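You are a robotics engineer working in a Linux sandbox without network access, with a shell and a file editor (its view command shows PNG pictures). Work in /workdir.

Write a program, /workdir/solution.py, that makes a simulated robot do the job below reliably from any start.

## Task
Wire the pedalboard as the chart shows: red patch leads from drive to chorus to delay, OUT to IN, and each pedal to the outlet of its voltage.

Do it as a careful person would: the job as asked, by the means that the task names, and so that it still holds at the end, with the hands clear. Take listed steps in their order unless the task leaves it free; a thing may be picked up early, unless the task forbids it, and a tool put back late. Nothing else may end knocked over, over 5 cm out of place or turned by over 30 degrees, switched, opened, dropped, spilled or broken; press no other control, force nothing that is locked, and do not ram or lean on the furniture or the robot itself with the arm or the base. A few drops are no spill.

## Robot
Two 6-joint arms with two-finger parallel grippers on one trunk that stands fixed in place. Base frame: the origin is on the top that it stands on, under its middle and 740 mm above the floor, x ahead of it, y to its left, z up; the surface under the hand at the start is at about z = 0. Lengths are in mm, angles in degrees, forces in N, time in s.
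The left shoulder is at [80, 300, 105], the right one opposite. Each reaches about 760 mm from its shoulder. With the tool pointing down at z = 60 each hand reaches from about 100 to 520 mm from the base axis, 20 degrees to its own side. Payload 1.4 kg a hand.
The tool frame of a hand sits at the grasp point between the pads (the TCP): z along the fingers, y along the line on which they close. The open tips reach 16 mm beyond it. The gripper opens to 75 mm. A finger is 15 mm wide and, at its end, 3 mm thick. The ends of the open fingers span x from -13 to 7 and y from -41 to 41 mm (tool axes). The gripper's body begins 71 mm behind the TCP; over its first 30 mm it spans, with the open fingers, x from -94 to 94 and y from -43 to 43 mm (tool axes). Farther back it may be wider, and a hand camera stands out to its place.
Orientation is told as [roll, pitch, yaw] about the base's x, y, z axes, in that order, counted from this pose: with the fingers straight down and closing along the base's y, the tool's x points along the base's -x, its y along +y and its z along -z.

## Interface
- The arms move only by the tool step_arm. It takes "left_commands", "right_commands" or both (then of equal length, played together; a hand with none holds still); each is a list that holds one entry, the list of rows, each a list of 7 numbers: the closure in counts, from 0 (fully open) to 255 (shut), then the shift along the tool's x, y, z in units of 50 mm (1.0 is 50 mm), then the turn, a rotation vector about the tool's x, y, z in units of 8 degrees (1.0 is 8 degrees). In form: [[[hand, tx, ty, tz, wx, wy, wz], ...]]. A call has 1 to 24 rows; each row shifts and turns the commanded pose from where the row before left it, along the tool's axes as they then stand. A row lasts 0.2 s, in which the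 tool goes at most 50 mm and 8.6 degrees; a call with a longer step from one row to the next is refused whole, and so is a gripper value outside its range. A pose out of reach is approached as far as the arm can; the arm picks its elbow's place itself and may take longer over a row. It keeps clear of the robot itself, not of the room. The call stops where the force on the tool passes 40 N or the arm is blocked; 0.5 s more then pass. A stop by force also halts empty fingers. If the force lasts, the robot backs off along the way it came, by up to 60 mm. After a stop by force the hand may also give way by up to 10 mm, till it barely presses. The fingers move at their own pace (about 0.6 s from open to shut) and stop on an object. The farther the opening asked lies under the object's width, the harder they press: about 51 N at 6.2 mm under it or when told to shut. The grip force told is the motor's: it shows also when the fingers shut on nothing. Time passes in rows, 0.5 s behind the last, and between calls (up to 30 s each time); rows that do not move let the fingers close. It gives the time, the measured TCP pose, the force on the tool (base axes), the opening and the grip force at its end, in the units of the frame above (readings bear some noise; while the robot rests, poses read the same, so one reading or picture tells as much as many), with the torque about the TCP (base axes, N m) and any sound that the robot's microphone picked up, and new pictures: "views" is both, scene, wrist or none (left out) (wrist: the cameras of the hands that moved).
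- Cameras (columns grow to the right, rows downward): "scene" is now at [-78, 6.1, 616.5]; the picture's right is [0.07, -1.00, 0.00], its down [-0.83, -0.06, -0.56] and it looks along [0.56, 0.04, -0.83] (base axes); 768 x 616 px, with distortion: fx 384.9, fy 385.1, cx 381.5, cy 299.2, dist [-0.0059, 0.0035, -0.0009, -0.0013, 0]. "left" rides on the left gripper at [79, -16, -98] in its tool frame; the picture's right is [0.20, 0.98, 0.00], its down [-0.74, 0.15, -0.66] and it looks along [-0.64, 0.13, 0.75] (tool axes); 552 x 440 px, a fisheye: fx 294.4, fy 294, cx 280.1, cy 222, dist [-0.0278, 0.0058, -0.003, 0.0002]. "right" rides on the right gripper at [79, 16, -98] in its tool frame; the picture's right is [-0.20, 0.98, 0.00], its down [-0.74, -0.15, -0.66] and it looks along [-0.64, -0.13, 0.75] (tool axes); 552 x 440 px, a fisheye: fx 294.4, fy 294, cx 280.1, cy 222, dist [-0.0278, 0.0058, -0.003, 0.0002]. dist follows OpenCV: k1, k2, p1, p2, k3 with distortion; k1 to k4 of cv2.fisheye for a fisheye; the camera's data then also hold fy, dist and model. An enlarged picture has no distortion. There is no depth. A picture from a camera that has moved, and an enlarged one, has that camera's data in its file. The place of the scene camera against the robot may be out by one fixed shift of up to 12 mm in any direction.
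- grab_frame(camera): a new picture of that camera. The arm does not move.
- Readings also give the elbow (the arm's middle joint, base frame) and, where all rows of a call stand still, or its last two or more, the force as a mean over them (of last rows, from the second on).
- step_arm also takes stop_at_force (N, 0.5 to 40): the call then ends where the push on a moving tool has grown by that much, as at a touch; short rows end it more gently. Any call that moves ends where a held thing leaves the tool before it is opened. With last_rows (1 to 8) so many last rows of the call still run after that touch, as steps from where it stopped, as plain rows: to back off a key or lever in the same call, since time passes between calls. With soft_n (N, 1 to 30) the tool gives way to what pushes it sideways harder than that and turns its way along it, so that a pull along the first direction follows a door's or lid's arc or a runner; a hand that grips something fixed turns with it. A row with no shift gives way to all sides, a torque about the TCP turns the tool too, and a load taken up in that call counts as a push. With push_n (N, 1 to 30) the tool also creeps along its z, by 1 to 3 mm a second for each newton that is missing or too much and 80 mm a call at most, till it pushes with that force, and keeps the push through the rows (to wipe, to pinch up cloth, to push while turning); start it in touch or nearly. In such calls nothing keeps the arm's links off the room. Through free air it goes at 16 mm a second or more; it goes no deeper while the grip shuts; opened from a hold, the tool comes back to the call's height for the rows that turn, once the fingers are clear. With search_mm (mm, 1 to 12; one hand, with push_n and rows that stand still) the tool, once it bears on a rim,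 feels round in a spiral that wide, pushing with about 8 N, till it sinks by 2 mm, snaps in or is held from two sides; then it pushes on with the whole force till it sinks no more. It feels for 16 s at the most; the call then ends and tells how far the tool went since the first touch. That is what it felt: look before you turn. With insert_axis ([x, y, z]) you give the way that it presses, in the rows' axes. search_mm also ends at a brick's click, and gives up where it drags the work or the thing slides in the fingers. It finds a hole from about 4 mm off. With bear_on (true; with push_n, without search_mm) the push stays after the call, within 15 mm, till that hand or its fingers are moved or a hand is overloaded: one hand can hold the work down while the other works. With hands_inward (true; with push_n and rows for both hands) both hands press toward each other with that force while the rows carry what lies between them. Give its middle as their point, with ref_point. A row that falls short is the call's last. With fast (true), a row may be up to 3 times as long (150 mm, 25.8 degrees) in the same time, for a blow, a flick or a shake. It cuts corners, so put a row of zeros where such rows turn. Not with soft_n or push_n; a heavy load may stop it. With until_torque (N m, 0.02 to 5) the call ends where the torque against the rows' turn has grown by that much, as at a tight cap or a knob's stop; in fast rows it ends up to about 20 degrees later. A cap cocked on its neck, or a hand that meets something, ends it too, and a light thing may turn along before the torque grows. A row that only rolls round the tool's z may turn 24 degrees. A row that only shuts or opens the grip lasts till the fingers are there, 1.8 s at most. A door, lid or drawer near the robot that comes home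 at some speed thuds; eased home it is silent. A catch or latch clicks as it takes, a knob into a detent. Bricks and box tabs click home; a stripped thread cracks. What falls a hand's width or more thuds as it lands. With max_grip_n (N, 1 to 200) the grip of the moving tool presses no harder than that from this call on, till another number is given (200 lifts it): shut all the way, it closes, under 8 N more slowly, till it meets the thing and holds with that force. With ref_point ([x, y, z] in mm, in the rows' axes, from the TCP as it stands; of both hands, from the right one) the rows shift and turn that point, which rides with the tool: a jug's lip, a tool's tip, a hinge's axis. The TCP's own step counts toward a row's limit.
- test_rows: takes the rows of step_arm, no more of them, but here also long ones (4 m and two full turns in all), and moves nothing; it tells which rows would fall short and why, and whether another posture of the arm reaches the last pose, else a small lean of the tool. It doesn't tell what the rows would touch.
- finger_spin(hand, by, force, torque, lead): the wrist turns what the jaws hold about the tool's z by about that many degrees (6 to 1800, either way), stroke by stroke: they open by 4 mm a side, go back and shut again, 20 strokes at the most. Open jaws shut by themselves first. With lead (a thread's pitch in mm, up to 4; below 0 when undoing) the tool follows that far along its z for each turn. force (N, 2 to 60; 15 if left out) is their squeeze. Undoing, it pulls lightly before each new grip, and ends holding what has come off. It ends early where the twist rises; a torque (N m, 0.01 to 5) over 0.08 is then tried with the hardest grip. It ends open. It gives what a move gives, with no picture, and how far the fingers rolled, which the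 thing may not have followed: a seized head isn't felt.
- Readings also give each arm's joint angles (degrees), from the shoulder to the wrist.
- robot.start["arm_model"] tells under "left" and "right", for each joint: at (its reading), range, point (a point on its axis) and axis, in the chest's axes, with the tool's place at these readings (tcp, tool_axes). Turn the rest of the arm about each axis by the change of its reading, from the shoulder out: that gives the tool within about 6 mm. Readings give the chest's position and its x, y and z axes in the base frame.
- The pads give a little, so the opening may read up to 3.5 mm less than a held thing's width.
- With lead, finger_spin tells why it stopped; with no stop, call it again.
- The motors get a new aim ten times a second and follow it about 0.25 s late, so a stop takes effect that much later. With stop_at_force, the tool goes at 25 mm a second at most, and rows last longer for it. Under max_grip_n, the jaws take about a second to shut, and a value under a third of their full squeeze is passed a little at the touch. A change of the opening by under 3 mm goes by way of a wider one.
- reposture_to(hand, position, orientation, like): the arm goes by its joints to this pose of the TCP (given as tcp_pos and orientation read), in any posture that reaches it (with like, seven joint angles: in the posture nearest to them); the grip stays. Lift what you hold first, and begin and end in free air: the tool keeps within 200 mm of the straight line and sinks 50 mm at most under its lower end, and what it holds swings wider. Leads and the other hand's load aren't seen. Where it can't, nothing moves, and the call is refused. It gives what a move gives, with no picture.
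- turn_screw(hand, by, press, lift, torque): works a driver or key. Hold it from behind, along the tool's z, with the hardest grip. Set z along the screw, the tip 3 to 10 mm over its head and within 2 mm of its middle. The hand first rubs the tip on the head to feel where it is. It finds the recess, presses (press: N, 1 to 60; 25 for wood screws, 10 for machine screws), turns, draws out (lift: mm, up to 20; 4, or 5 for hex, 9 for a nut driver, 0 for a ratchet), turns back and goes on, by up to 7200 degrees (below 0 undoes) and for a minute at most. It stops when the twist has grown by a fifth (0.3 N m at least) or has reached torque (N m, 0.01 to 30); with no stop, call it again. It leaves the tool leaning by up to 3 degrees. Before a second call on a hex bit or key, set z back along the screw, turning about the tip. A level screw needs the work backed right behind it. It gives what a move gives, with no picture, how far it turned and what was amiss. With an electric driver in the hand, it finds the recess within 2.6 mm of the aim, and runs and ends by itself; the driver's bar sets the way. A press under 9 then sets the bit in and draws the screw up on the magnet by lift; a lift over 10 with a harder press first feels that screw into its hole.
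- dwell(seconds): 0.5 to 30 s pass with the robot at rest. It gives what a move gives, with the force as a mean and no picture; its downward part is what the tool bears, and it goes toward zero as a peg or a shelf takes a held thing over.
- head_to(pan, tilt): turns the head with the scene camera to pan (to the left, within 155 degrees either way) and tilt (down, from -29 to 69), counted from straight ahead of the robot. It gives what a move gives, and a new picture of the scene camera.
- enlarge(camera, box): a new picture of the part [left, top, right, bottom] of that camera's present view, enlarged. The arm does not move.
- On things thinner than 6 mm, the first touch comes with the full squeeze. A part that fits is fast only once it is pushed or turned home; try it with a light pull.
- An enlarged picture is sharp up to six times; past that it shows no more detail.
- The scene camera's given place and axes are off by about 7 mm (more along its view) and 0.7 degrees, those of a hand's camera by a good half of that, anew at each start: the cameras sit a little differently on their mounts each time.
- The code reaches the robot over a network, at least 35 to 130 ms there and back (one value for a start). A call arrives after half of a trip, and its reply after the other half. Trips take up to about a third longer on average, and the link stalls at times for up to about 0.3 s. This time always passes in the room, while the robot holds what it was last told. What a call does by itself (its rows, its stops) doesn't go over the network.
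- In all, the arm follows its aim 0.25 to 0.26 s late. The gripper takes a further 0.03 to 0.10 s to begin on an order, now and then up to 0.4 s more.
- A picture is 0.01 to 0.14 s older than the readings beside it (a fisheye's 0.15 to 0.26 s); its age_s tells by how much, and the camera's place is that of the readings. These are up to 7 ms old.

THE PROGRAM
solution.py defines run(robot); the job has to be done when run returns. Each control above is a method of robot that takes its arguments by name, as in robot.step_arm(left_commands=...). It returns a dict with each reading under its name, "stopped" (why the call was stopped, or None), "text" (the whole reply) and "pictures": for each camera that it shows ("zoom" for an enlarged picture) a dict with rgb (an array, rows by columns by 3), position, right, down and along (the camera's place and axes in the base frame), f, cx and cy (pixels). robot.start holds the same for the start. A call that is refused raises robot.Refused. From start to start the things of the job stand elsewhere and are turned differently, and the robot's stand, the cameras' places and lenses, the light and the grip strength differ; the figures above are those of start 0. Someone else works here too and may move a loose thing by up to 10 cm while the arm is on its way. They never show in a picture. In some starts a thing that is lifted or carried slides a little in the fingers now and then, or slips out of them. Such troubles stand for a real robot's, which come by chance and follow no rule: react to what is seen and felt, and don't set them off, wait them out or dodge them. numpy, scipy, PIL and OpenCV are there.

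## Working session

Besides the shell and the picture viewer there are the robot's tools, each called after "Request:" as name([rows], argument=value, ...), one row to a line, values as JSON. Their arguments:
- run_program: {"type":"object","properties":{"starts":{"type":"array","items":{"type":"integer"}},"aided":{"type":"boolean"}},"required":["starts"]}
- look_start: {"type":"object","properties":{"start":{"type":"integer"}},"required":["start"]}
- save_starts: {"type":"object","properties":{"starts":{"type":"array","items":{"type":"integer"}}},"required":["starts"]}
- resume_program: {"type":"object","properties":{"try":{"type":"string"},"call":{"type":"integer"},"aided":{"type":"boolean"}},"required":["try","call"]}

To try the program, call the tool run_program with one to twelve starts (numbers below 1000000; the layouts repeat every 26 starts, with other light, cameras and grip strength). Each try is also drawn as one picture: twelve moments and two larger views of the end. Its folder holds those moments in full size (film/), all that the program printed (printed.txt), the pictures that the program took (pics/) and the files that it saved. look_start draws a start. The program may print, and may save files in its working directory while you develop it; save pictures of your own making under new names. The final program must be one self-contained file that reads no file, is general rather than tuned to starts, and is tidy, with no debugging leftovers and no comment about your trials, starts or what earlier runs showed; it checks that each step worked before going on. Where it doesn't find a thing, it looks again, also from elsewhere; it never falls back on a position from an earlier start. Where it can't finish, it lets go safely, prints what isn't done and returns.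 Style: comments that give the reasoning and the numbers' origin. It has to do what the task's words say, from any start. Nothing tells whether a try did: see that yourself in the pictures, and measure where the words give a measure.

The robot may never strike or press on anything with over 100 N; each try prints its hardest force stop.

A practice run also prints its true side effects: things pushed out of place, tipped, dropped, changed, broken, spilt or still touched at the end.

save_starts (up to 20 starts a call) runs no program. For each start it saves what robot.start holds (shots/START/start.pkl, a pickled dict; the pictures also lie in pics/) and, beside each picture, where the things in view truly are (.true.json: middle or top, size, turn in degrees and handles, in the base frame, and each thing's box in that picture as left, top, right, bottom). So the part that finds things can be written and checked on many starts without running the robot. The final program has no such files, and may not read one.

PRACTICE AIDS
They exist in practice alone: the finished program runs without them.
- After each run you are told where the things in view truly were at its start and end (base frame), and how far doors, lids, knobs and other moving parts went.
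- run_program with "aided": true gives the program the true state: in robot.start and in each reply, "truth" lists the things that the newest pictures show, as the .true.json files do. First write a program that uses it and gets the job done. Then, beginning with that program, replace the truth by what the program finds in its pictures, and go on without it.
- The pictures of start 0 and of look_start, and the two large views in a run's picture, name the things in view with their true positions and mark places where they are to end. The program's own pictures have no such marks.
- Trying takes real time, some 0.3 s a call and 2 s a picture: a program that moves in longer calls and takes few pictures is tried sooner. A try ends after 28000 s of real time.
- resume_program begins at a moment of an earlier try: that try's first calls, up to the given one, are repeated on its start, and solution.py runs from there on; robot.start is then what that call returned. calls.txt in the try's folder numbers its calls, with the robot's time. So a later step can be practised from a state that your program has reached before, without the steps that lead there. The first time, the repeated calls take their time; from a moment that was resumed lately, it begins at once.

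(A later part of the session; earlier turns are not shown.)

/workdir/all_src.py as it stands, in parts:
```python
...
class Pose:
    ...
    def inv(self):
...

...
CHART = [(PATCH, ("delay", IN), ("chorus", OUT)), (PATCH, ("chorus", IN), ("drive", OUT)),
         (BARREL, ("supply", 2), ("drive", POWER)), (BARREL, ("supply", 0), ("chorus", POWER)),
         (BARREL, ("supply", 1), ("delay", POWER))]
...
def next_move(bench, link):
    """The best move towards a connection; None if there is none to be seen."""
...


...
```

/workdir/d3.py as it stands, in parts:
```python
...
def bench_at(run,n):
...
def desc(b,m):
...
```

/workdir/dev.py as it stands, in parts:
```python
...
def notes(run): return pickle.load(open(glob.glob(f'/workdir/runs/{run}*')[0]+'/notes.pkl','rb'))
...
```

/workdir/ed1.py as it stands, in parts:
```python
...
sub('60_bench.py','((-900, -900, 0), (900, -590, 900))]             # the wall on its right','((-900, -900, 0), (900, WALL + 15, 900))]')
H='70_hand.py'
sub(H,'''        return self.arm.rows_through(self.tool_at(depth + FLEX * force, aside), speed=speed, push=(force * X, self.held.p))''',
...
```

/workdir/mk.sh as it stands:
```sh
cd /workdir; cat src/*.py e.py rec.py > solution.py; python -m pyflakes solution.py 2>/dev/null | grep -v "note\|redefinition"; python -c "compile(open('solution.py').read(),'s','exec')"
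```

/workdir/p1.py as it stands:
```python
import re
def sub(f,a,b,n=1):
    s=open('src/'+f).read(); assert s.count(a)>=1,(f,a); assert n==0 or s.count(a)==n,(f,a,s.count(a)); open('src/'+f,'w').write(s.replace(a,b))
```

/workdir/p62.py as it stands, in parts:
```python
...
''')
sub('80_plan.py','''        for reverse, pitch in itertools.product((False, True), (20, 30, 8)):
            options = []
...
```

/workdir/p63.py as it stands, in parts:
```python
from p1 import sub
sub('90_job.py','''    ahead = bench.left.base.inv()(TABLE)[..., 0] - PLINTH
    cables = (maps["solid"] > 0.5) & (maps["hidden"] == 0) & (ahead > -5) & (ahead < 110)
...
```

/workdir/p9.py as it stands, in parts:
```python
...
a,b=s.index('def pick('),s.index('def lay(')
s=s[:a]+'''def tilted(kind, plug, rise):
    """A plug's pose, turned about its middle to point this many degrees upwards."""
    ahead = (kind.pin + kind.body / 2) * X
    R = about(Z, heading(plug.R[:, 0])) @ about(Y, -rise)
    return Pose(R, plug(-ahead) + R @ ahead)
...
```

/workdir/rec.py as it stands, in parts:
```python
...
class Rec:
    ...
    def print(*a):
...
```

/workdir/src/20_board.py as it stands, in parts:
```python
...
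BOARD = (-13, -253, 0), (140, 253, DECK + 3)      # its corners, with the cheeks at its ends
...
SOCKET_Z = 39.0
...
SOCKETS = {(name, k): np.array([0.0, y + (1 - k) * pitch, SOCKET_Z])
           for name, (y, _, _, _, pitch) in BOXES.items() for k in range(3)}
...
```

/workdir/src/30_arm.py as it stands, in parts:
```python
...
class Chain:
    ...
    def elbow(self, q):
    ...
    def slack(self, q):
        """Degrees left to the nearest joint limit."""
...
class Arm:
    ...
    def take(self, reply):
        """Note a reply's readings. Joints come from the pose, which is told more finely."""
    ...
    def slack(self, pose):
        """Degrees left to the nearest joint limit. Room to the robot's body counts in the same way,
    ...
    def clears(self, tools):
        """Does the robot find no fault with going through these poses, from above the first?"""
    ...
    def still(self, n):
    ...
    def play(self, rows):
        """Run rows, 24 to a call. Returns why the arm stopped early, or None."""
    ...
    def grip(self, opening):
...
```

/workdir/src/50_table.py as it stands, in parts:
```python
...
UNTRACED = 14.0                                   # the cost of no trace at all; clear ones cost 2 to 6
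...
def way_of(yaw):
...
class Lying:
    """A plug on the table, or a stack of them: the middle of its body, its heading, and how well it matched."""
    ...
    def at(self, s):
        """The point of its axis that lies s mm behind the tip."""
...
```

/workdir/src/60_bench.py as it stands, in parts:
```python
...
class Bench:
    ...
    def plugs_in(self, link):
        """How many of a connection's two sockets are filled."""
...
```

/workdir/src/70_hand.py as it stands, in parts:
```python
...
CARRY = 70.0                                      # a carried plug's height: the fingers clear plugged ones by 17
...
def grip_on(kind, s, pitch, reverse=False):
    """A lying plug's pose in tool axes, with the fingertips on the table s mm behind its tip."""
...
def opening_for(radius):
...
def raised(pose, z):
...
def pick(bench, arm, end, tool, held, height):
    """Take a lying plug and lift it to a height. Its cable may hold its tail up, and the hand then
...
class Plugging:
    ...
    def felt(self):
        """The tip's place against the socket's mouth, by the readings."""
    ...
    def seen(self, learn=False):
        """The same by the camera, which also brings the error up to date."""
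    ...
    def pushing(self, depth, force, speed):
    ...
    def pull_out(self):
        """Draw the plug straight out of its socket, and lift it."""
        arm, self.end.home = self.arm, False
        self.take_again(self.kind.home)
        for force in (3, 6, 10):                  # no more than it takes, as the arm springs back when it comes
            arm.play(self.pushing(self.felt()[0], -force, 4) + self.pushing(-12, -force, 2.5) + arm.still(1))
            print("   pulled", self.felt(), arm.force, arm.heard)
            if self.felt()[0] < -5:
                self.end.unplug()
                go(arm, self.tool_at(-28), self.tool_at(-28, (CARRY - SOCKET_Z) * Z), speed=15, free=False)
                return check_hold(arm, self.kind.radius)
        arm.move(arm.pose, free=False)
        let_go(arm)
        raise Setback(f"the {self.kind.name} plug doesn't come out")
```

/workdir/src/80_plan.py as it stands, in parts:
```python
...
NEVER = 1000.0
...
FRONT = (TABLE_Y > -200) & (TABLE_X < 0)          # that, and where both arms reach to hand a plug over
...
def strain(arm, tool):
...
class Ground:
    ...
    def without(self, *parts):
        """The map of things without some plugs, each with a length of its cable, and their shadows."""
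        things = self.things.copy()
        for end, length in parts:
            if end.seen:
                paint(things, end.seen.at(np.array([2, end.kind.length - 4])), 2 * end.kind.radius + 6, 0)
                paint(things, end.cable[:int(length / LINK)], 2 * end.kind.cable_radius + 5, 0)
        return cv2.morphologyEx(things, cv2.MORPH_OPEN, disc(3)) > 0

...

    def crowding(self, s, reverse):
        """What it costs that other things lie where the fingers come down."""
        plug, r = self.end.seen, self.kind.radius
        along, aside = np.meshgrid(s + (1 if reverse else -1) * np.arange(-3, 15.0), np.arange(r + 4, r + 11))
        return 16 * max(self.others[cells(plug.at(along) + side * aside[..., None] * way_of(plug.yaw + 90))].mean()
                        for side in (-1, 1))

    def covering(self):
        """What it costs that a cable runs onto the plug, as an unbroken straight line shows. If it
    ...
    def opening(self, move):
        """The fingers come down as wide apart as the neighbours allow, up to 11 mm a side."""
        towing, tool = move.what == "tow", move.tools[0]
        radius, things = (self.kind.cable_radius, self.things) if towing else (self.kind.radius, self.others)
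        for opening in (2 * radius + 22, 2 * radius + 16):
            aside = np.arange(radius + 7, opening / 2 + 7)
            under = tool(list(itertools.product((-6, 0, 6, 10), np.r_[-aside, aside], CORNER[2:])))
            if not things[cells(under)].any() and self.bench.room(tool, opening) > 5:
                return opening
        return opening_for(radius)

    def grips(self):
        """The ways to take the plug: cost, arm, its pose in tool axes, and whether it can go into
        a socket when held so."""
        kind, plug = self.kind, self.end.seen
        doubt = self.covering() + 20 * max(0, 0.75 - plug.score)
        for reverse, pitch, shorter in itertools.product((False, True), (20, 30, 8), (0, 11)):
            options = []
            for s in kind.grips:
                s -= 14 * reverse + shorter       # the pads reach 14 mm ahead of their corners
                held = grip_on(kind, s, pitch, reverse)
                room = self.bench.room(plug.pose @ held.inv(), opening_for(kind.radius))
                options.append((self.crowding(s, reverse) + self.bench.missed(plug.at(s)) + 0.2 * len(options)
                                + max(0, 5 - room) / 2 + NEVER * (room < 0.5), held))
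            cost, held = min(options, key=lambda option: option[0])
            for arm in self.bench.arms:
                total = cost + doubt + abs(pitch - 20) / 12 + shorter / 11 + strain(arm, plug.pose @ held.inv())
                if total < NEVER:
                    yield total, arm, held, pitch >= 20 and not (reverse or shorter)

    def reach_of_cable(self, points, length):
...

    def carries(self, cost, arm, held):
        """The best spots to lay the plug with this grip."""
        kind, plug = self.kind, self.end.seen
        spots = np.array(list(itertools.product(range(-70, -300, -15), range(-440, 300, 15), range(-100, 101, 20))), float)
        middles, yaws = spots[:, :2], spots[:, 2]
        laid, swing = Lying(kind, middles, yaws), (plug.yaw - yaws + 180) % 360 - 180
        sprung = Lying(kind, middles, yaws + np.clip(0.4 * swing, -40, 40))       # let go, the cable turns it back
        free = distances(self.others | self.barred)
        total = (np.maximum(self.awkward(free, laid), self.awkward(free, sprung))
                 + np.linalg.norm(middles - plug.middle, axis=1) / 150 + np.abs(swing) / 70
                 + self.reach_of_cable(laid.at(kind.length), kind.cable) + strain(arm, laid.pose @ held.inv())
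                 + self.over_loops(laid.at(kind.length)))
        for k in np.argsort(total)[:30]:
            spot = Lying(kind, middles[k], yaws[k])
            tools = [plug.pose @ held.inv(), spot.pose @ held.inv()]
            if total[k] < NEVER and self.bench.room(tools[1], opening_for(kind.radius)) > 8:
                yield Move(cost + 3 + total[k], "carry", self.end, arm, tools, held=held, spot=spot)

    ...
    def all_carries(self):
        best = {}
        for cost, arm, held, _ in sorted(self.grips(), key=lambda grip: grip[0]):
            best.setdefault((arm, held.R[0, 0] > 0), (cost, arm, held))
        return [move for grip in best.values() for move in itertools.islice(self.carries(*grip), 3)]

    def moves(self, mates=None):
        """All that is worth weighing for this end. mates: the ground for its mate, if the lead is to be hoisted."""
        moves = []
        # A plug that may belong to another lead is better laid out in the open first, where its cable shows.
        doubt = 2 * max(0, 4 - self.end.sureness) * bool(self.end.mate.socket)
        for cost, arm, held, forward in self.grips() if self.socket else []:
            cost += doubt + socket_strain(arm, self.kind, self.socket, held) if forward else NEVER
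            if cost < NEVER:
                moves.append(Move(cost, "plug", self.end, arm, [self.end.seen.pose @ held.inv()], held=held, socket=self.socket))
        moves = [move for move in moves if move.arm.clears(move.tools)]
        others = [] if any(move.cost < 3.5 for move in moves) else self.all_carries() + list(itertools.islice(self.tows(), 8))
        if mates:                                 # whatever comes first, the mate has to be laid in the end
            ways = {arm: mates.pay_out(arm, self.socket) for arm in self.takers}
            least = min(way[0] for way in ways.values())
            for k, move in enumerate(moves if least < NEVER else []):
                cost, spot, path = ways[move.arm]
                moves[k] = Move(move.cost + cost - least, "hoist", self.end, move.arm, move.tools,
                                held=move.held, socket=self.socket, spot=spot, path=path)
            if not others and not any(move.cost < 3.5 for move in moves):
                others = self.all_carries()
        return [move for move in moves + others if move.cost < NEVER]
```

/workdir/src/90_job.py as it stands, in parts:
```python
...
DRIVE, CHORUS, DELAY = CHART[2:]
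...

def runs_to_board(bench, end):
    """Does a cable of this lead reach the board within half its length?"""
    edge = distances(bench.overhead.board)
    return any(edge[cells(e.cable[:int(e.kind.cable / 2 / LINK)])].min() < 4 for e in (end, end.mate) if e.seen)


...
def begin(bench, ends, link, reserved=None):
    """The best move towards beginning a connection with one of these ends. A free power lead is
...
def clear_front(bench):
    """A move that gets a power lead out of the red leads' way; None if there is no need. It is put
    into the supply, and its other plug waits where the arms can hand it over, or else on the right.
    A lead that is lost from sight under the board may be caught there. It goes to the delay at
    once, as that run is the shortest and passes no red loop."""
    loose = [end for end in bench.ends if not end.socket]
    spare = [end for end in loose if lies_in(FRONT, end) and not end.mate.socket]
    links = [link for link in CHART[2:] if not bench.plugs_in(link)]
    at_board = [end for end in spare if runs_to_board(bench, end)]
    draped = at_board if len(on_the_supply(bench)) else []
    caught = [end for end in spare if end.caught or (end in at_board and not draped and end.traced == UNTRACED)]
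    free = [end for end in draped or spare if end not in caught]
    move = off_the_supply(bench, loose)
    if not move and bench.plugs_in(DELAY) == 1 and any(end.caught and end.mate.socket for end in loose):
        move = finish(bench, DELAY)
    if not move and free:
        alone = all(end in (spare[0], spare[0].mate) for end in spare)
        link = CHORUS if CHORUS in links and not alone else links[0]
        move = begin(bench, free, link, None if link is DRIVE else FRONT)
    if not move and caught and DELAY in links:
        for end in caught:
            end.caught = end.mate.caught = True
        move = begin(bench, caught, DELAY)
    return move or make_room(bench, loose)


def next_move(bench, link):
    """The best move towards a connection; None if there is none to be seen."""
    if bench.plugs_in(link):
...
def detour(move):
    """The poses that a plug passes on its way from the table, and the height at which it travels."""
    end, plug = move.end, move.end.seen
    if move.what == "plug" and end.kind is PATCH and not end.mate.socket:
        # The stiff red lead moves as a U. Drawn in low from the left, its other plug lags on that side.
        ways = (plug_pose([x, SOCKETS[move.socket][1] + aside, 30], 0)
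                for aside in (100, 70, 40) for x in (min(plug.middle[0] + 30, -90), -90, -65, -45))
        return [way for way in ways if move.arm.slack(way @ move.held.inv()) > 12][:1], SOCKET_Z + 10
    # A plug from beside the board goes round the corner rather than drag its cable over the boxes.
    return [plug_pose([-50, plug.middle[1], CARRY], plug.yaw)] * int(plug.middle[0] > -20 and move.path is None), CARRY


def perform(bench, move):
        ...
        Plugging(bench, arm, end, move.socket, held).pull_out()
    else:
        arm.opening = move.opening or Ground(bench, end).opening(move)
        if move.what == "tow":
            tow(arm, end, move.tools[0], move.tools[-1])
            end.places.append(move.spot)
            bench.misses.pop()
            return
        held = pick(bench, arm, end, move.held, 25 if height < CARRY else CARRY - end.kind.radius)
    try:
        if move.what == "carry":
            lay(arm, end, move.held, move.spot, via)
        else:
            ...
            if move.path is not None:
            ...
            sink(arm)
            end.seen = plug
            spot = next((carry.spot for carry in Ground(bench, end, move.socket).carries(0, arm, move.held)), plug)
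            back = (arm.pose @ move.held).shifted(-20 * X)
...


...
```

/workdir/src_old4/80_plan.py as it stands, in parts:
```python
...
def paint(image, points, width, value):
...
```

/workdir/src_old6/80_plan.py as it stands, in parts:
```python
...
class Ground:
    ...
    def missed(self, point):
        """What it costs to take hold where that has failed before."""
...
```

```bash
cd /workdir && sed -n 12,34p runs/029_start143/out.txt | cut -c1-200; grep -n "def pull_out" -A18 runs/029_start143/solution.py; grep -h "pushed" runs/030_start14*/out.txt | head -12
```

```text
[29 40s]    tips [ 6.1 -2.  -6.8]
[31 42s]    sight right 13 [ -3.4 -12.7  -4.3  -1.   -0.8   1.8]
[33 46s]    sight right 18 [-2.   0.6  2.   0.1  0.6  0.4]
[35 48s]    sight right 23 [ 0.2 -1.  -0.  -0.2 -0.1  0.1]
[35 48s]    errors [ 0.2 -0.   0.2  0.2  1.  -1.7 -2.9 -7.6 -0.7]
[47 443s] look base [-389.5  -46.4] 1.7 [None, None, None, None, 1.0, 1.0, None, 1.0, None, None] mates 0-1:14 2-3:14 4-5:14 6-7:14 8-9:14
[48 443s] STEP redo 6 [  13.8 -146.9] 0 right cost 0.0 ('supply', 0) ([35.0, -460.0], 20) ('pitch', 20, '')
[50 449s]    sight right 11 [-0.7  0.6  0.8  0.1 -0.1  0.2]
[50 449s]    tip [ 4.6  2.1 22.7 -0.  -0.   0.3] [0.8 0.2 2.6] 21.4
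[51 449s]    fit 0.45 [-1.3  0.3  0.8] [-0.   1.2 -0.6]
[54 455s]    pulled [2.6 1.2 1.5] [11.3  2.5  0.3] 
[56 459s]    up 130 [ 0.3  1.8 -0.6 -0.4  0.4  0.6] 9.2
[57 460s]    up 169 [-0.8  0.8 -2.6 -0.3  0.2  0.1] 9.2
[58 462s]    up 208 [-0.6  2.7 -4.1 -0.1  0.6 -0.1] 9.2
[59 463s]    up 247 [ 0.8  1.8 -4.8 -0.   0.7 -0.3] 9.2
[60 464s]    up 286 [ 1.5  2.2 -3.4  0.1  0.5 -0.3] 9.2
[61 465s]    up 325 [ 3.7  4.3 -4.   0.   0.5 -0.2] 9.2
[62 466s]    up 365 [ 3.4  5.  -3.9  0.   0.3 -0.1] 9.2
[63 468s]    up 404 [3.4 4.8 0.4 0.4 0.1 0. ] 9.2
[64 469s]    up 443 [ 5.1  6.4 -1.   0.2  0.2 -0.1] 9.2
[65 470s]    up 482 [ 2.2  3.9 -3.1  0.2  0.1  0.1] 9.2
[66 472s]    up 521 [ 3.6  4.  -0.7  0.4 -0.2  0.3] 9.2
[67 473s]    up 560 [-4.8 -4.2  6.2  1.2 -1.3  0.2] 9.2
1620:    def pull_out(self):
1621-        """Draw the plug out of its socket, with the wrist set against a light pull."""
1622-        arm, home = self.arm, self.kind.home
1623-        self.take_again(home)
1624-        self.end.unplug()
1625-        arm.play(self.pushing(home, -3, 4) + self.pushing(-12, -3, 2.5) + arm.still(1))
1626-        print("   pulled", self.felt(), arm.force, arm.heard)
1627-        go(arm, self.tool_at(-28), self.tool_at(-28, (CARRY - SOCKET_Z) * Z), speed=15, free=False)
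1628-        check_hold(arm, self.kind.radius)
1629-
1630-
1631-# ---------------------------------------------------------------------------------------------
1632-# Weighing moves. Costs are in rough units of risk: 0 is a clean move, 4 is as bad as a move more.
1633-# ---------------------------------------------------------------------------------------------
1634-NEVER = 1000.0
1635-TABLE_X, TABLE_Y = TABLE[..., 0], TABLE[..., 1]
1636-PATCH_ZONE = (TABLE_Y > -40) & (TABLE_X < 0)      # where the red leads are handled, and end as loops
1637-FRONT = (TABLE_Y > -200) & (TABLE_X < 0)          # that, and where both arms reach to hand a plug over
1638-
[83 121s]    pushed 10 [13.6 -2.4  0.6] [-17.2  -4.1  -1.8] snap None
[135 200s]    pushed 10 [11.8 -1.3  0.9] [-19.1  -0.9  -0.6] snap None
[167 241s]    pushed 12 [33.7  2.6  0.9] [-20.2   7.   -0.2] snap None
[243 335s]    pushed 12 [ 6.  -0.6  3.3] [-25.    5.7   3.1]  None
[246 343s]    pushed 14 [34.5  4.   1.2] [-20.3   5.3  -3.8] snap None
[279 382s]    pushed 12 [33.5  2.   0.1] [-21.    3.7  -0.4] snap None
[311 420s]    pushed 12 [33.3  2.5  0.5] [-20.8   2.3  -1.7] snap None
[361 485s]    pushed 10 [13.3  1.3  0.2] [-18.3   0.9  -1.6] snap None
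[393 523s]    pushed 10 [ 5.7 -6.6 -0.8] [-19.2  -9.5  -1.2]  None
[396 527s]    pushed 12 [  7.5 -11.7  -9.7] [-20.8  -9.2  -5. ]  None
[412 545s]    pushed 10 [ 5.5 -1.8  7.2] [-19.3  -9.4  -2.5]  None
[415 549s]    pushed 12 [15.1 -4.4  3.3] [-20.1  -8.7  -3. ] snap None
```

```bash
cd /workdir && cat > ed2.py <<'EOF'
from p1 import sub
H='70_hand.py'
sub(H,'''        for force in (3, 6, 10):                  # no more than it takes, as the arm springs back when it comes
            arm.play(self.pushing(self.felt()[0], -force, 4) + self.pushing(-12, -force, 2.5) + arm.still(1))
''','''        for force in (4, 8, 12):                  # no more than it takes, as the arm springs back when it comes
            arm.play(self.pushing(self.kind.home, -force, 4) + self.pushing(-25, -force, 2.5) + arm.still(1))
''')
sub(H,'if self.felt()[0] < -5:','if self.felt()[0] < -15:')
P='80_plan.py'
sub(P,'''    def crowding(self, s, reverse):
        """What it costs that other things lie where the fingers come down."""
        plug, r = self.end.seen, self.kind.radius
        along, aside = np.meshgrid(s + (1 if reverse else -1) * np.arange(-3, 15.0), np.arange(r + 4, r + 11))
''','''    def crowding(self, plug, s, reverse, r):
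        """What it costs that other things lie where the fingers come down, on both sides of this radius."""
        along, aside = np.meshgrid(s + (1 if reverse else -1) * np.arange(-3, 15.0), np.arange(r + 4, r + 11))
''')
sub(P,'''        for opening in (2 * radius + 22, 2 * radius + 16):
''','''        least = opening_for(radius + SKEW * (not towing and abs((tool.inv() @ self.end.seen.pose).R[1, 0]) > 0.1))
        for opening in (2 * radius + 22, max(least, 2 * radius + 16)):
''')
sub(P,'''                return opening
        return opening_for(radius)
''','''                return opening
        return least
''')
sub(P,'''        """The ways to take the plug: cost, arm, its pose in tool axes, and whether it can go into
        a socket when held so."""
        kind, plug = self.kind, self.end.seen
        doubt = self.covering() + 20 * max(0, 0.75 - plug.score)
        for reverse, pitch, shorter in itertools.product((False, True), (20, 30, 8), (0, 11)):
            options = []
            for s in kind.grips:
                s -= 14 * reverse + shorter       # the pads reach 14 mm ahead of their corners
                held = grip_on(kind, s, pitch, reverse)
                room = self.bench.room(plug.pose @ held.inv(), opening_for(kind.radius))
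                options.append((self.crowding(s, reverse) + self.bench.missed(plug.at(s)) + 0.2 * len(options)
                                + max(0, 5 - room) / 2 + NEVER * (room < 0.5), held))
            cost, held = min(options, key=lambda option: option[0])
            for arm in self.bench.arms:
                total = cost + doubt + abs(pitch - 20) / 12 + shorter / 11 + strain(arm, plug.pose @ held.inv())
                if total < NEVER:
                    yield total, arm, held, pitch >= 20 and not (reverse or shorter)
''','''        """The ways to take the plug: cost, arm, the tool's pose, the plug's pose in tool axes, and whether
        it can go into a socket when held so. Fingers that come down askew turn it as they close."""
        kind, plug = self.kind, self.end.seen
        doubt = self.covering() + 20 * max(0, 0.75 - plug.score)
        for reverse, pitch, shorter, askew in itertools.product((False, True), (20, 30, 8), (0, 11), (0, -25, 25)):
            options, radius = [], kind.radius + SKEW * bool(askew)
            for s in kind.grips:
                s -= shorter + 7                  # the pads' middle; they reach 14 mm ahead of their corners
                turned = Lying(kind, plug.at(s) + (s - kind.pin - kind.body / 2) * way_of(plug.yaw + askew), plug.yaw + askew)
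                s += -7 if reverse else 7
                held = grip_on(kind, s, pitch, reverse)
                tool = turned.pose @ held.inv()
                room = self.bench.room(tool, opening_for(radius))
                options.append((self.crowding(turned, s, reverse, radius) + self.bench.missed(turned.at(s))
                                + 0.2 * len(options) + max(0, 5 - room) / 2 + NEVER * (room < 0.5), tool, held))
            cost, tool, held = min(options, key=lambda option: option[0])
            for arm in self.bench.arms:
                total = cost + doubt + abs(pitch - 20) / 12 + shorter / 11 + abs(askew) / 14 + strain(arm, tool)
                if total < NEVER:
                    yield total, arm, tool, held, pitch >= 20 and not (reverse or shorter)
''')
sub(P,'def carries(self, cost, arm, held):','def carries(self, cost, arm, tool, held):')
sub(P,'tools = [plug.pose @ held.inv(), spot.pose @ held.inv()]','tools = [tool, spot.pose @ held.inv()]')
sub(P,'''        for cost, arm, held, _ in sorted(self.grips(), key=lambda grip: grip[0]):
            best.setdefault((arm, held.R[0, 0] > 0), (cost, arm, held))''','''        for cost, arm, tool, held, _ in sorted(self.grips(), key=lambda grip: grip[0]):
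            best.setdefault((arm, held.R[0, 0] > 0), (cost, arm, tool, held))''')
sub(P,'for cost, arm, held, forward in self.grips() if self.socket else []:','for cost, arm, tool, held, forward in self.grips() if self.socket else []:')
sub(P,'arm, [self.end.seen.pose @ held.inv()], held=held, socket=self.socket))','arm, [tool], held=held, socket=self.socket))')
sub(P,'''        moves = [move for move in moves if move.arm.clears(move.tools)]
''','''        moves = [move for move in sorted(moves, key=lambda move: move.cost)[:6] if move.arm.clears(move.tools)]
''')
sub(P,'NEVER = 1000.0\n','NEVER = 1000.0\nSKEW = 3.5                                        # mm more on each side for pads that stand 25 degrees askew\n')
sub(P,'''        for end, length in parts:
            if end.seen:
                paint(things, end.seen.at(np.array([2, end.kind.length - 4])), 2 * end.kind.radius + 6, 0)
''','''        for end, length in parts:
            if end.seen and end.cable is not None:
                paint(things, end.seen.at(np.array([2, end.kind.length - 4])), 2 * end.kind.radius + 6, 0)
''')
J='90_job.py'
sub(J,"held = pick(bench, arm, end, move.held, 25 if height < CARRY else CARRY - end.kind.radius)","held = pick(bench, arm, end, move.tools[0], move.held, (via[0].p[2] if via else CARRY) - end.kind.radius)")
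sub(J,".carries(0, arm, move.held)), plug)",".carries(0, arm, arm.pose, move.held)), plug)")
sub(J,'''        return [way for way in ways if move.arm.slack(way @ move.held.inv()) > 12][:1], SOCKET_Z + 10
''','''        via = [way for way in ways if move.arm.slack(way @ move.held.inv()) > 12][:1]
        if plug.middle[1] < SOCKETS[move.socket][1] - 20:         # on the way there it has to clear a finished loop
            via = [raised(way, CARRY) for way in via] + via
        return via, SOCKET_Z + 10 if via else CARRY
''')
sub(J,'''def runs_to_board(bench, end):''','''def hooked(end):
    """Does the board hold this lead? Leads lie folded in two. If the fold is lost from sight under
    the deck, and so far in that it reaches the cheek at the board's end, it may go round that."""
    x, y = end.seen.at(end.kind.length + end.kind.cable / 2)
    return end.caught or (end.traced == UNTRACED and x > BOARD[0][0] and y < BOARD[0][1] + 15)


def runs_to_board(bench, end):''')
sub(J,'''    A lead that is lost from sight under the board may be caught there. It goes to the delay at
    once, as that run is the shortest and passes no red loop."""''','''    A lead that the board holds goes to the delay at once, before it is dragged any farther under
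    the deck: that run is the shortest and passes no red loop."""''')
sub(J,'''    caught = [end for end in spare if end.caught or (end in at_board and not draped and end.traced == UNTRACED)]
''','''    caught = [end for end in spare if end.caught or (end in at_board and not draped and hooked(end))]
''')
sub(J,'return end.caught or (end.traced == UNTRACED and x > BOARD[0][0] and y < BOARD[0][1] + 15)','return end.traced == UNTRACED and x > BOARD[0][0] and y < BOARD[0][1] + 15')
sub(J,'''    if not move and free:
        alone = all(end in (spare[0], spare[0].mate) for end in spare)
        link = CHORUS if CHORUS in links and not alone else links[0]
        move = begin(bench, free, link, None if link is DRIVE else FRONT)
    if not move and caught and DELAY in links:
        for end in caught:
            end.caught = end.mate.caught = True
        move = begin(bench, caught, DELAY)
''','''    if not move and caught and DELAY in links:
        for end in caught:
            end.caught = end.mate.caught = True
        move = begin(bench, [end for end in spare if end.caught], DELAY)
    if not move and free:
        alone = all(end in (spare[0], spare[0].mate) for end in spare)
        link = CHORUS if CHORUS in links and not alone else links[0]
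        move = begin(bench, free, link, None if link is DRIVE else FRONT)
''')
EOF
PYTHONPATH=. python ed2.py; sh mk.sh; cat > t53.py <<'EOF'
from d3 import *
# elbow check against readings
log=loadlog('030_start164'); b=bench_at('030/164',40)
for n,k,r in log[::60]:
    if 'right_elbow' in r:
        for a in b.arms:
            a.take(r); print(a.side, np.round(a.chain.elbow(a.q)-r[a.side+'_elbow'],1),end=' ')
        print()
EOF
python t53.py; ls runs | grep -v "^00\|^01[0-6]" | awk -F_start '{l=$2%26; if(l==4||l==10||l==16||l==22) print $0,l}'
```

```text
left [3.  1.5 3.2] right [ 2.9 -3.5  1.7] 
left [-2.1 -1.6 -1.3] right [ 0.8  0.6 -0.9] 
left [-1.3 -1.5 -1. ] right [1.  0.5 2.7] 
left [ 3.   1.1 -0.5] right [-2.   2.5 -4. ] 
left [0.6 0.7 0.9] right [ 1.1  0.4 -1.6] 
left [-1.2 -1.1 -0.6] right [-1.6 -0.3 -0.2] 
left [ 0.2 -2.5  3.3] right [-0.5  2.7  1.6] 
left [ 0.2 -0.3 -3.6] right [-2.   4.6 -1.6] 
017_start82 4
018_start82 4
019_start108 4
020_start114 10
020_start120 16
021_start126 22
023_start134 4
023_start140 10
025_start140 10
026_start140 10
027_start134 4
030_start146 16
030_start152 22
030_start160 4
```

```bash
cd /workdir && python t51.py 030/160 023/134 023/140 030/146 030/152 030/164 2>&1 | grep -v "^   "; cat > t54.py <<'EOF'
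from d3 import *
import time
for a in sys.argv[1:]:
    r,calls=a.split(':')
    looks=[i for w,i,k in notes(r.replace('/','_start')) if w=='look']
    for c in calls.split(','):
        n=[i for i in looks if i<=int(c)][-1]
        b=bench_at(r,n); t=time.time()
        link=next(l for l in CHART if b.plugs_in(l)<2)
        print(r,n,desc(b,next_move(b,link)),round(time.time()-t,1),flush=True)
EOF
python t54.py 030/160:391,410,425,444,270 030/164:149,232,253,327 030/146:244,358 030/148:298,313 030/150:291,102 2>&1 | grep -v "^   "
```

```text
030/160 L4 [(3, 535, 72, 65), (3, 535, 110, 65), (3, 515, 37, 37), (3, 515, 74, 37), (14, 45, 2, 2, 'B'), (14, 470, 74, 43, 'B')] ('carry', 8, [-39.0, -3.0], 111, 'l', 12.2, None, ([-145.0, -95.0], 100), '') 1.0
023/134 L4 [(3, 515, 38, 37), (3, 515, 74, 37), (3, 525, 73, 65), (3, 525, 110, 65), (14, 40, 2, 2, 'B'), (14, 470, 74, 42, 'B')] ('plug', 9, [-75.0, -18.0], 113, 'r', 10.5, ('supply', 1), None, '') 1.0
023/140 L10 [(14, 140, 1, 1, 'B'), (14, 205, 2, 2, 'B'), (3, 520, 136, 96), (3, 520, 96, 96), (3, 525, 103, 67), (3, 525, 67, 67)] ('hoist', 6, [-113.0, -92.0], 80, 'r', 1.5, ('supply', 0), ([95.0, -445.0], 20), '') 1.6
030/146 L16 [(3, 530, 37, 20), (3, 530, 70, 20), (3, 520, 109, 74), (3, 520, 146, 74), (14, 230, 2, 2, 'B'), (14, 80, 1, 1, 'B')] ('hoist', 6, [-173.0, 30.0], 101, 'r', 1.4, ('supply', 0), ([20.0, -445.0], 0), '') 1.0
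030/152 L22 [(4, 540, 36, 10), (4, 540, 60, 10), (3, 520, 169, 55), (3, 520, 132, 55), (14, 215, 1, 1, 'B'), (14, 95, 1, 1, 'B')] ('hoist', 6, [-163.0, 17.0], 109, 'r', 1.3, ('supply', 0), ([35.0, -445.0], 20), '') 1.5
030/164 L8 [(3, 535, 125, 66), (3, 535, 88, 66), (2, 520, 170, 55), (2, 520, 141, 55), (4, 515, 24, 24), (4, 515, 62, 24)] ('hoist', 6, [-175.0, -96.0], 116, 'r', 1.2, ('supply', 0), ([125.0, -460.0], -40), '') 1.6
030/160 390 ('plug', 4, [-65.0, -149.0], 18, 'l', 2.6, ('drive', 1), None, '') 0.1
030/160 409 ('plug', 4, [-93.0, -73.0], 42, 'l', 1.8, ('drive', 1), None, '') 0.1
030/160 424 ('plug', 4, [-124.0, -73.0], 57, 'l', 2.6, ('drive', 1), None, '') 0.1
030/160 443 ('plug', 4, [-117.0, -87.0], 41, 'l', 1.8, ('drive', 1), None, '') 0.1
030/160 267 ('plug', 1, [-79.0, 213.0], -90, 'l', 19.1, ('chorus', 0), None, '') 0.3
030/164 148 ('carry', 1, [-187.0, 31.0], -69, 'r', 3.9, None, ([-85.0, -50.0], -80), '') 0.3
030/164 229 ('carry', 1, [-187.0, 30.0], -69, 'l', 7.1, None, ([-85.0, 130.0], -60), '') 0.7
030/164 250 ('plug', 1, [-68.0, -285.0], -58, 'l', -18.6, ('chorus', 0), None, '') 0.1
030/164 323 ('tow', 1, [-110.0, -20.0], -73, 'l', 11.7, None, ([-148.0, 104.0], -79), ([-127.0, 23.0], [-160.0, 149.0])) 0.6
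030/146 241 ('plug', 2, [-75.0, 212.0], -99, 'l', 18.6, ('chorus', 0), None, '') 0.1
030/146 357 ('tow', 5, [-172.0, -226.0], -153, 'r', 10.1, None, ([-145.0, -128.0], -99), ([-115.0, -181.0], [-148.0, -55.0])) 1.0
030/148 297 ('tow', 0, [-48.0, 51.0], -59, 'l', 11.2, None, ([-55.0, 62.0], -72), ([-121.0, 141.0], [-106.0, 167.0])) 0.4
030/148 312 ('tow', 0, [-35.0, 61.0], -53, 'l', 13.2, None, ([-71.0, 101.0], -59), ([-103.0, 129.0], [-131.0, 177.0])) 0.3
030/150 288 ('plug', 3, [-162.0, 242.0], -95, 'l', 18.6, ('chorus', 0), None, '') 0.1
030/150 97 ('tow', 9, [-76.0, -22.0], 61, 'r', 7.5, None, ([-114.0, -93.0], 58), ([-109.0, -87.0], [-149.0, -157.0])) 1.8
```

View /workdir/v/a.png

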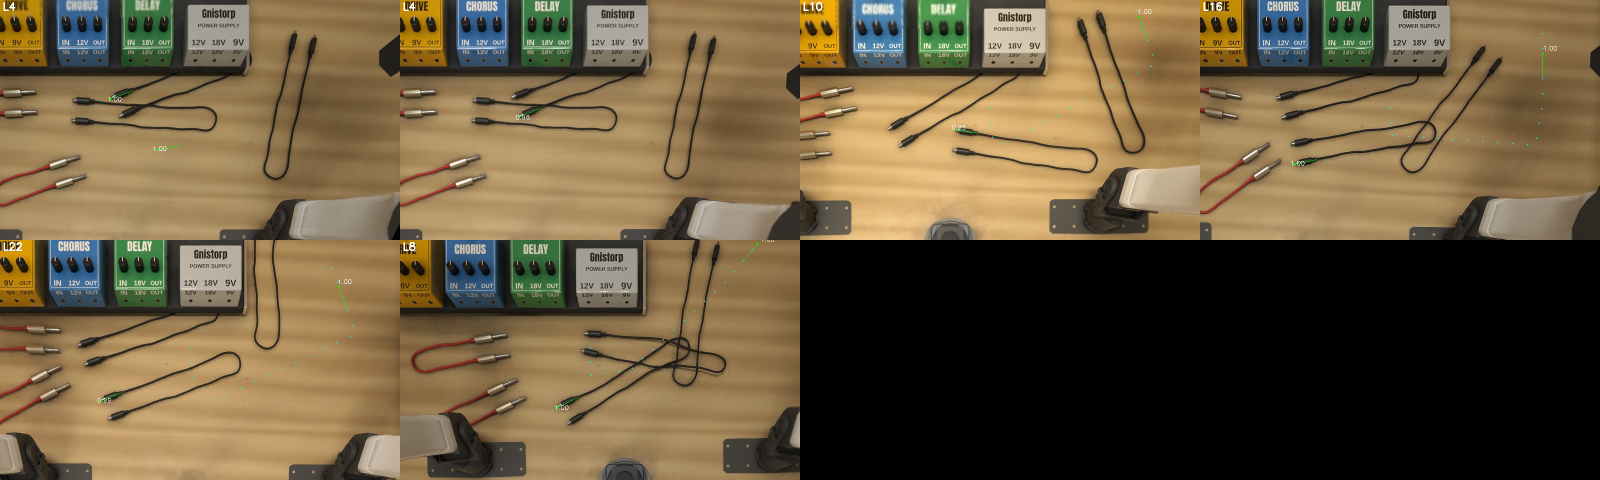

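Request:
run_program(starts=[186,190])

```text
start 186: the program ran to its end; ended at 825 s after 835 calls; force stops 0; side effects: none; picture: runs/032_start186/film.png
truly, at the start (base frame, mm): red patch lead middle [178.0, 209.0, 3.0]; patch plug middle [228.0, 117.0, 7.0], turned -28.0 degrees; patch plug middle [190.0, 105.0, 7.0], turned -36.0 degrees; red patch lead middle [340.0, 308.0, 3.0]; patch plug middle [365.0, 207.0, 7.0], turned -43.0 degrees; patch plug middle [326.0, 205.0, 7.0], turned -51.0 degrees; black power lead middle [321.0, -72.0, 2.0]; black power plug middle [310.0, 78.0, 6.0], turned 7.0 degrees; black power plug middle [350.0, 76.0, 6.0], turned 27.0 degrees; black power lead middle [399.0, -148.0, 2.0]; black power plug middle [327.0, -16.0, 6.0], turned -74.0 degrees; black power plug middle [364.0, -1.0, 6.0], turned 44.0 degrees; black power lead middle [315.0, -331.0, 2.0]; black power plug middle [465.0, -342.0, 6.0], turned -94.0 degrees; black power plug middle [457.0, -381.0, 6.0], turned -91.0 degrees; pedalboard middle [471.0, 3.0, 40.0], turned -90.0 degrees
truly, at the end (base frame, mm): red patch lead middle [293.0, 11.0, 27.0]; patch plug middle [394.0, 41.0, 40.0], turned -89.0 degrees; patch plug middle [394.0, -17.0, 40.0], turned -14.0 degrees; red patch lead middle [293.0, 130.0, 27.0]; patch plug middle [394.0, 159.0, 40.0], turned -89.0 degrees; patch plug middle [394.0, 101.0, 40.0], turned 71.0 degrees; black power lead middle [325.0, 17.0, 40.0]; black power plug middle [388.0, -210.0, 40.0], turned -91.0 degrees; black power plug middle [388.0, 188.0, 40.0], turned 90.0 degrees; black power lead middle [366.0, -174.0, 12.0]; black power plug middle [388.0, -47.0, 40.0], turned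 -89.0 degrees; black power plug middle [388.0, -175.0, 40.0], turned -84.0 degrees; black power lead middle [267.0, -37.0, 26.0]; black power plug middle [388.0, 71.0, 40.0], turned -82.0 degrees; black power plug middle [388.0, -139.0, 40.0], turned -90.0 degrees; steel rule middle [170.0, 590.0, 201.0], turned 8.0 degrees

start 190: the program ran to its end; ended at 784 s after 769 calls; force stops 0; side effects: none; picture: runs/032_start190/film.png
truly, at the start (base frame, mm): red patch lead middle [144.0, 331.0, 3.0]; patch plug middle [204.0, 246.0, 7.0], turned -22.0 degrees; patch plug middle [167.0, 230.0, 7.0], turned -30.0 degrees; red patch lead middle [267.0, 366.0, 3.0]; patch plug middle [301.0, 267.0, 7.0], turned -38.0 degrees; patch plug middle [262.0, 262.0, 7.0], turned -45.0 degrees; black power lead middle [228.0, -26.0, 4.0]; black power plug middle [139.0, 96.0, 5.0], turned -150.0 degrees; black power plug middle [172.0, 112.0, 5.0], turned -157.0 degrees; black power lead middle [262.0, -87.0, 7.0]; black power plug middle [269.0, 63.0, 5.0], turned 166.0 degrees; black power plug middle [306.0, 56.0, 5.0], turned 176.0 degrees; black power lead middle [321.0, -139.0, 4.0]; black power plug middle [473.0, -148.0, 5.0], turned -103.0 degrees; black power plug middle [462.0, -188.0, 5.0], turned -103.0 degrees; pedalboard middle [416.0, 204.0, 40.0], turned -91.0 degrees
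truly, at the end (base frame, mm): red patch lead middle [246.0, 335.0, 25.0]; patch plug middle [341.0, 303.0, 40.0], turned -88.0 degrees; patch plug middle [342.0, 361.0, 40.0], turned -90.0 degrees; red patch lead middle [238.0, 215.0, 27.0]; patch plug middle [340.0, 243.0, 40.0], turned -88.0 degrees; patch plug middle [339.0, 185.0, 40.0], turned -84.0 degrees; black power lead middle [261.0, 103.0, 30.0]; black power plug middle [334.0, 273.0, 40.0], turned 89.0 degrees; black power plug middle [331.0, 63.0, 39.0], turned 69.0 degrees; black power lead middle [242.0, 195.0, 23.0]; black power plug middle [330.0, -9.0, 40.0], turned 82.0 degrees; black power plug middle [336.0, 391.0, 40.0], turned 90.0 degrees; black power lead middle [216.0, 59.0, 19.0]; black power plug middle [330.0, 27.0, 40.0], turned -99.0 degrees; black power plug middle [332.0, 155.0, 40.0], turned -93.0 degrees; pedalboard middle [416.0, 204.0, 40.0], turned -91.0 degrees
```

```bash
cd /workdir; python sm.py 032; grep -h "drawn" runs/032*/out.txt | sed 's/.*\[\(.*\)\]/\1/' | awk '{print int($1+.5), int($2+.5)}' | sort -n | uniq -c | awk '{printf "%s×(%s,%s) ",$1,$2,$3}'; echo; grep -h "held back\|short\|test \|refused" runs/032*/out.txt | cut -c1-250
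```

```text
186/L4 44:P7r(12) !hand holds 0.1 mm instead of 10.8! 73:C6l~(12) 112:P6r 166:T7r 193:T7r(9) 221:H8r 279:P9r 337:P3l 398:P2r 452:P1l(19) 510:P0l 552:T7r(9) 582:P7l !arm was held back! 618:C7l 648:P7l 712:H4r 773:P5r DONE
190/L8 49:H7r 124:H9l 182:C1r~ !arm was stopped on its way down! 201:P3l 255:P2l 302:C1l(7) 333:P0l(11) 389:P1l 438:P8l 488:C6r 533:P6l 596:T4l(14) 630:H4l(8) 692:P5l 746:LOOP DONE
1×(1,1) 2×(2,1) 1×(2,2) 1×(3,0) 7×(3,1) 1×(3,2) 7×(4,1) 1×(4,2) 9×(5,1) 2×(5,2) 7×(6,1) 7×(6,2) 1×(7,1) 1×(7,2) 1×(8,1) 1×(8,2) 1×(9,2) 1×(10,3) 2×(11,2) 1×(14,2) 
[596 597s]    held back [ 1.8 -6.9 13.2 -2.4 -1.1  0.8]
[597 598s]    first the left arm was held back
[604 606s] SETBACK the left arm was held back
[182 222s]    test right hand would fall short: row 2 (row 2: the arm would meet the other arm; short by 4.0 mm and 0.0 degrees; another posture of the arm reaches the last pose)
[186 233s]    short: ['right hand out of reach, approached as far as the arm can: row 1 (row 1: the arm would meet the other arm; short by 12.0 mm and 1.0 degrees)']
```

```bash
cd /workdir && sed -n '18,34p' runs/032_start186/out.txt | cut -c1-200; grep -n -B12 -A10 "held back \[" runs/032_start186/out.txt | cut -c1-200;  python tops.py 032/186:44,73,112,166,193,221,552,582,618
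```

```text
[44 46s] STEP plug 7 [-74.8 -18.3] 114 right cost 11.6 ('supply', 1) None ('pitch', 20, '')
[46 55s]    fit 0.58 [ 5.6 -0.6 -0.4] [ 0.   3.5 -2.1]
[47 57s]    down 19.0 [0.  0.2 1.8 0.2 0.1 0. ] [-0.1 -0.7  2.1]
[48 58s]    down 16.0 [-0.3 -0.4 -0.6 -0.2  0.1 -0.1] [-0.7 -1.7  1.7]
[49 58s]    down 6.5 [ 1.4 -0.5  0.9  0.2 -0.2 -0.3] [ 0.  -0.4  2.6]
[50 60s]    round 11.5 0.6
[51 61s]    down -1 [-0.1  1.   7.3  0.3 -0.2  0. ] [ 2.  -0.4  8. ]
[54 64s]    fit 0.6 [-1.4 -1.9  0.9] [ 0.   2.8 -0.1]
[55 65s]    down 19.0 [-1.3  0.8  0.4  0.1 -0.   0.3] [0.9 0.4 2.4]
[56 66s]    down 16.0 [-0.1  0.3  0.5  0.1 -0.1  0.1] [ 0.4 -0.3  2.3]
[57 67s]    down 6.5 [-1.2 -0.9 -0.5 -0.1  0.1  0. ] [-0.6  0.4  2. ]
[58 68s]    round 12.1 1.4
[59 69s]    down -1 [-0.9 -0.7  5.8  0.4  0.4  0. ] [-2.8 -2.   6.3]
[60 70s] SETBACK the right hand holds 0.1 mm instead of 10.8
[67 77s] look base [-402.4    0.5] 0.4 [0.98, 0.92, 0.97, 0.94, 1.0, 1.0, 1.0, 0.9, 0.97, 0.95] mates 0-1:14 2-3:14 4-5:14 6-7:12 8-9:12
[73 77s] STEP carry 6 [-37.9  -3.1] 109 left cost 12.5 None ([-145.0, -95.0], 100) ('pitch', -20, 'rev')
[75 86s]    fit 0.63 [-2.4 -0.1  1. ] [ 0.  -1.2  1.8]
245-[568 570s]    drawn [6.3 1.3]
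246-[568 570s]    towed 3.0 [ 0.9 -2.8  1.3 -1.   0.  -0.3] [ 0.8 -0.7  1.9]
247-[575 578s] look base [-402.6    0.7] 0.3 [None, None, None, None, 1.0, 1.0, None, 0.99, None, None] mates 0-1:14 2-3:14 4-5:14 6-9:4 7-8:14
248-[582 578s] STEP plug 7 [-149.  -182.9] -85 left cost 3.3 ('drive', 1) None ('pitch', 20, '')
249-[584 585s]    fit 0.61 [9.9 0.7 2.8] [ 0.  -1.1 -1.6]
250-[585 587s]    down 19.0 [ 1.7 -1.7 10.9 -1.5 -0.6  0.1] [-5.8  9.2 -2.7]
251-[586 588s]    down 16.0 [-0.  -0.5  0.4 -0.2  0.1 -0.4] [0.6 2.4 1.7]
252-[587 589s]    down 6.5 [-0.6  1.5 -1.   0.5  0.1  0. ] [-1.8  3.4  2.6]
253-[588 590s]    round 11.4 0.1
254-[589 591s]    down -1 [-0.4 -1.   2.4 -0.1  0.1 -0.1] [-0.7  0.2  3.3]
255-[595 596s]    drawn [10.6  2.2]
256-[595 596s]    gap 9.8
257:[596 597s]    held back [ 1.8 -6.9 13.2 -2.4 -1.1  0.8]
258-[597 598s]    first the left arm was held back
259-[601 601s]    drawn [13.8  2.2]
260-[604 606s] SETBACK the left arm was held back
261-[611 611s] look base [-402.6    0.7] 0.3 [None, None, None, None, 1.0, 1.0, None, 1.0, None, None] mates 0-1:14 2-3:14 4-5:14 6-9:4 7-8:14
262-[618 611s] STEP carry 7 [-186.7 -173.4] -88 left cost 3.4 None ([-205.0, -185.0], -80) ('pitch', 20, '')
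263-[620 619s]    fit 0.57 [5.9 0.7 2.8] [ 0.  -0.6 -0.4]
264-[621 621s]    down 19.0 [ 0.3 -2.6  9.4 -1.1 -0.3 -0.1] [-3.2  8.6 -2.2]
265-[622 622s]    down 16.0 [-0.1  0.1 -1.2 -0.  -0.1 -0.1] [-1.3 -0.1  2. ]
266-[623 623s]    down 6.5 [-0.5  1.5  0.2  0.2 -0.1  0.2] [-1.4  1.6  2.3]
267-[624 624s]    round 11.9 0.0
```

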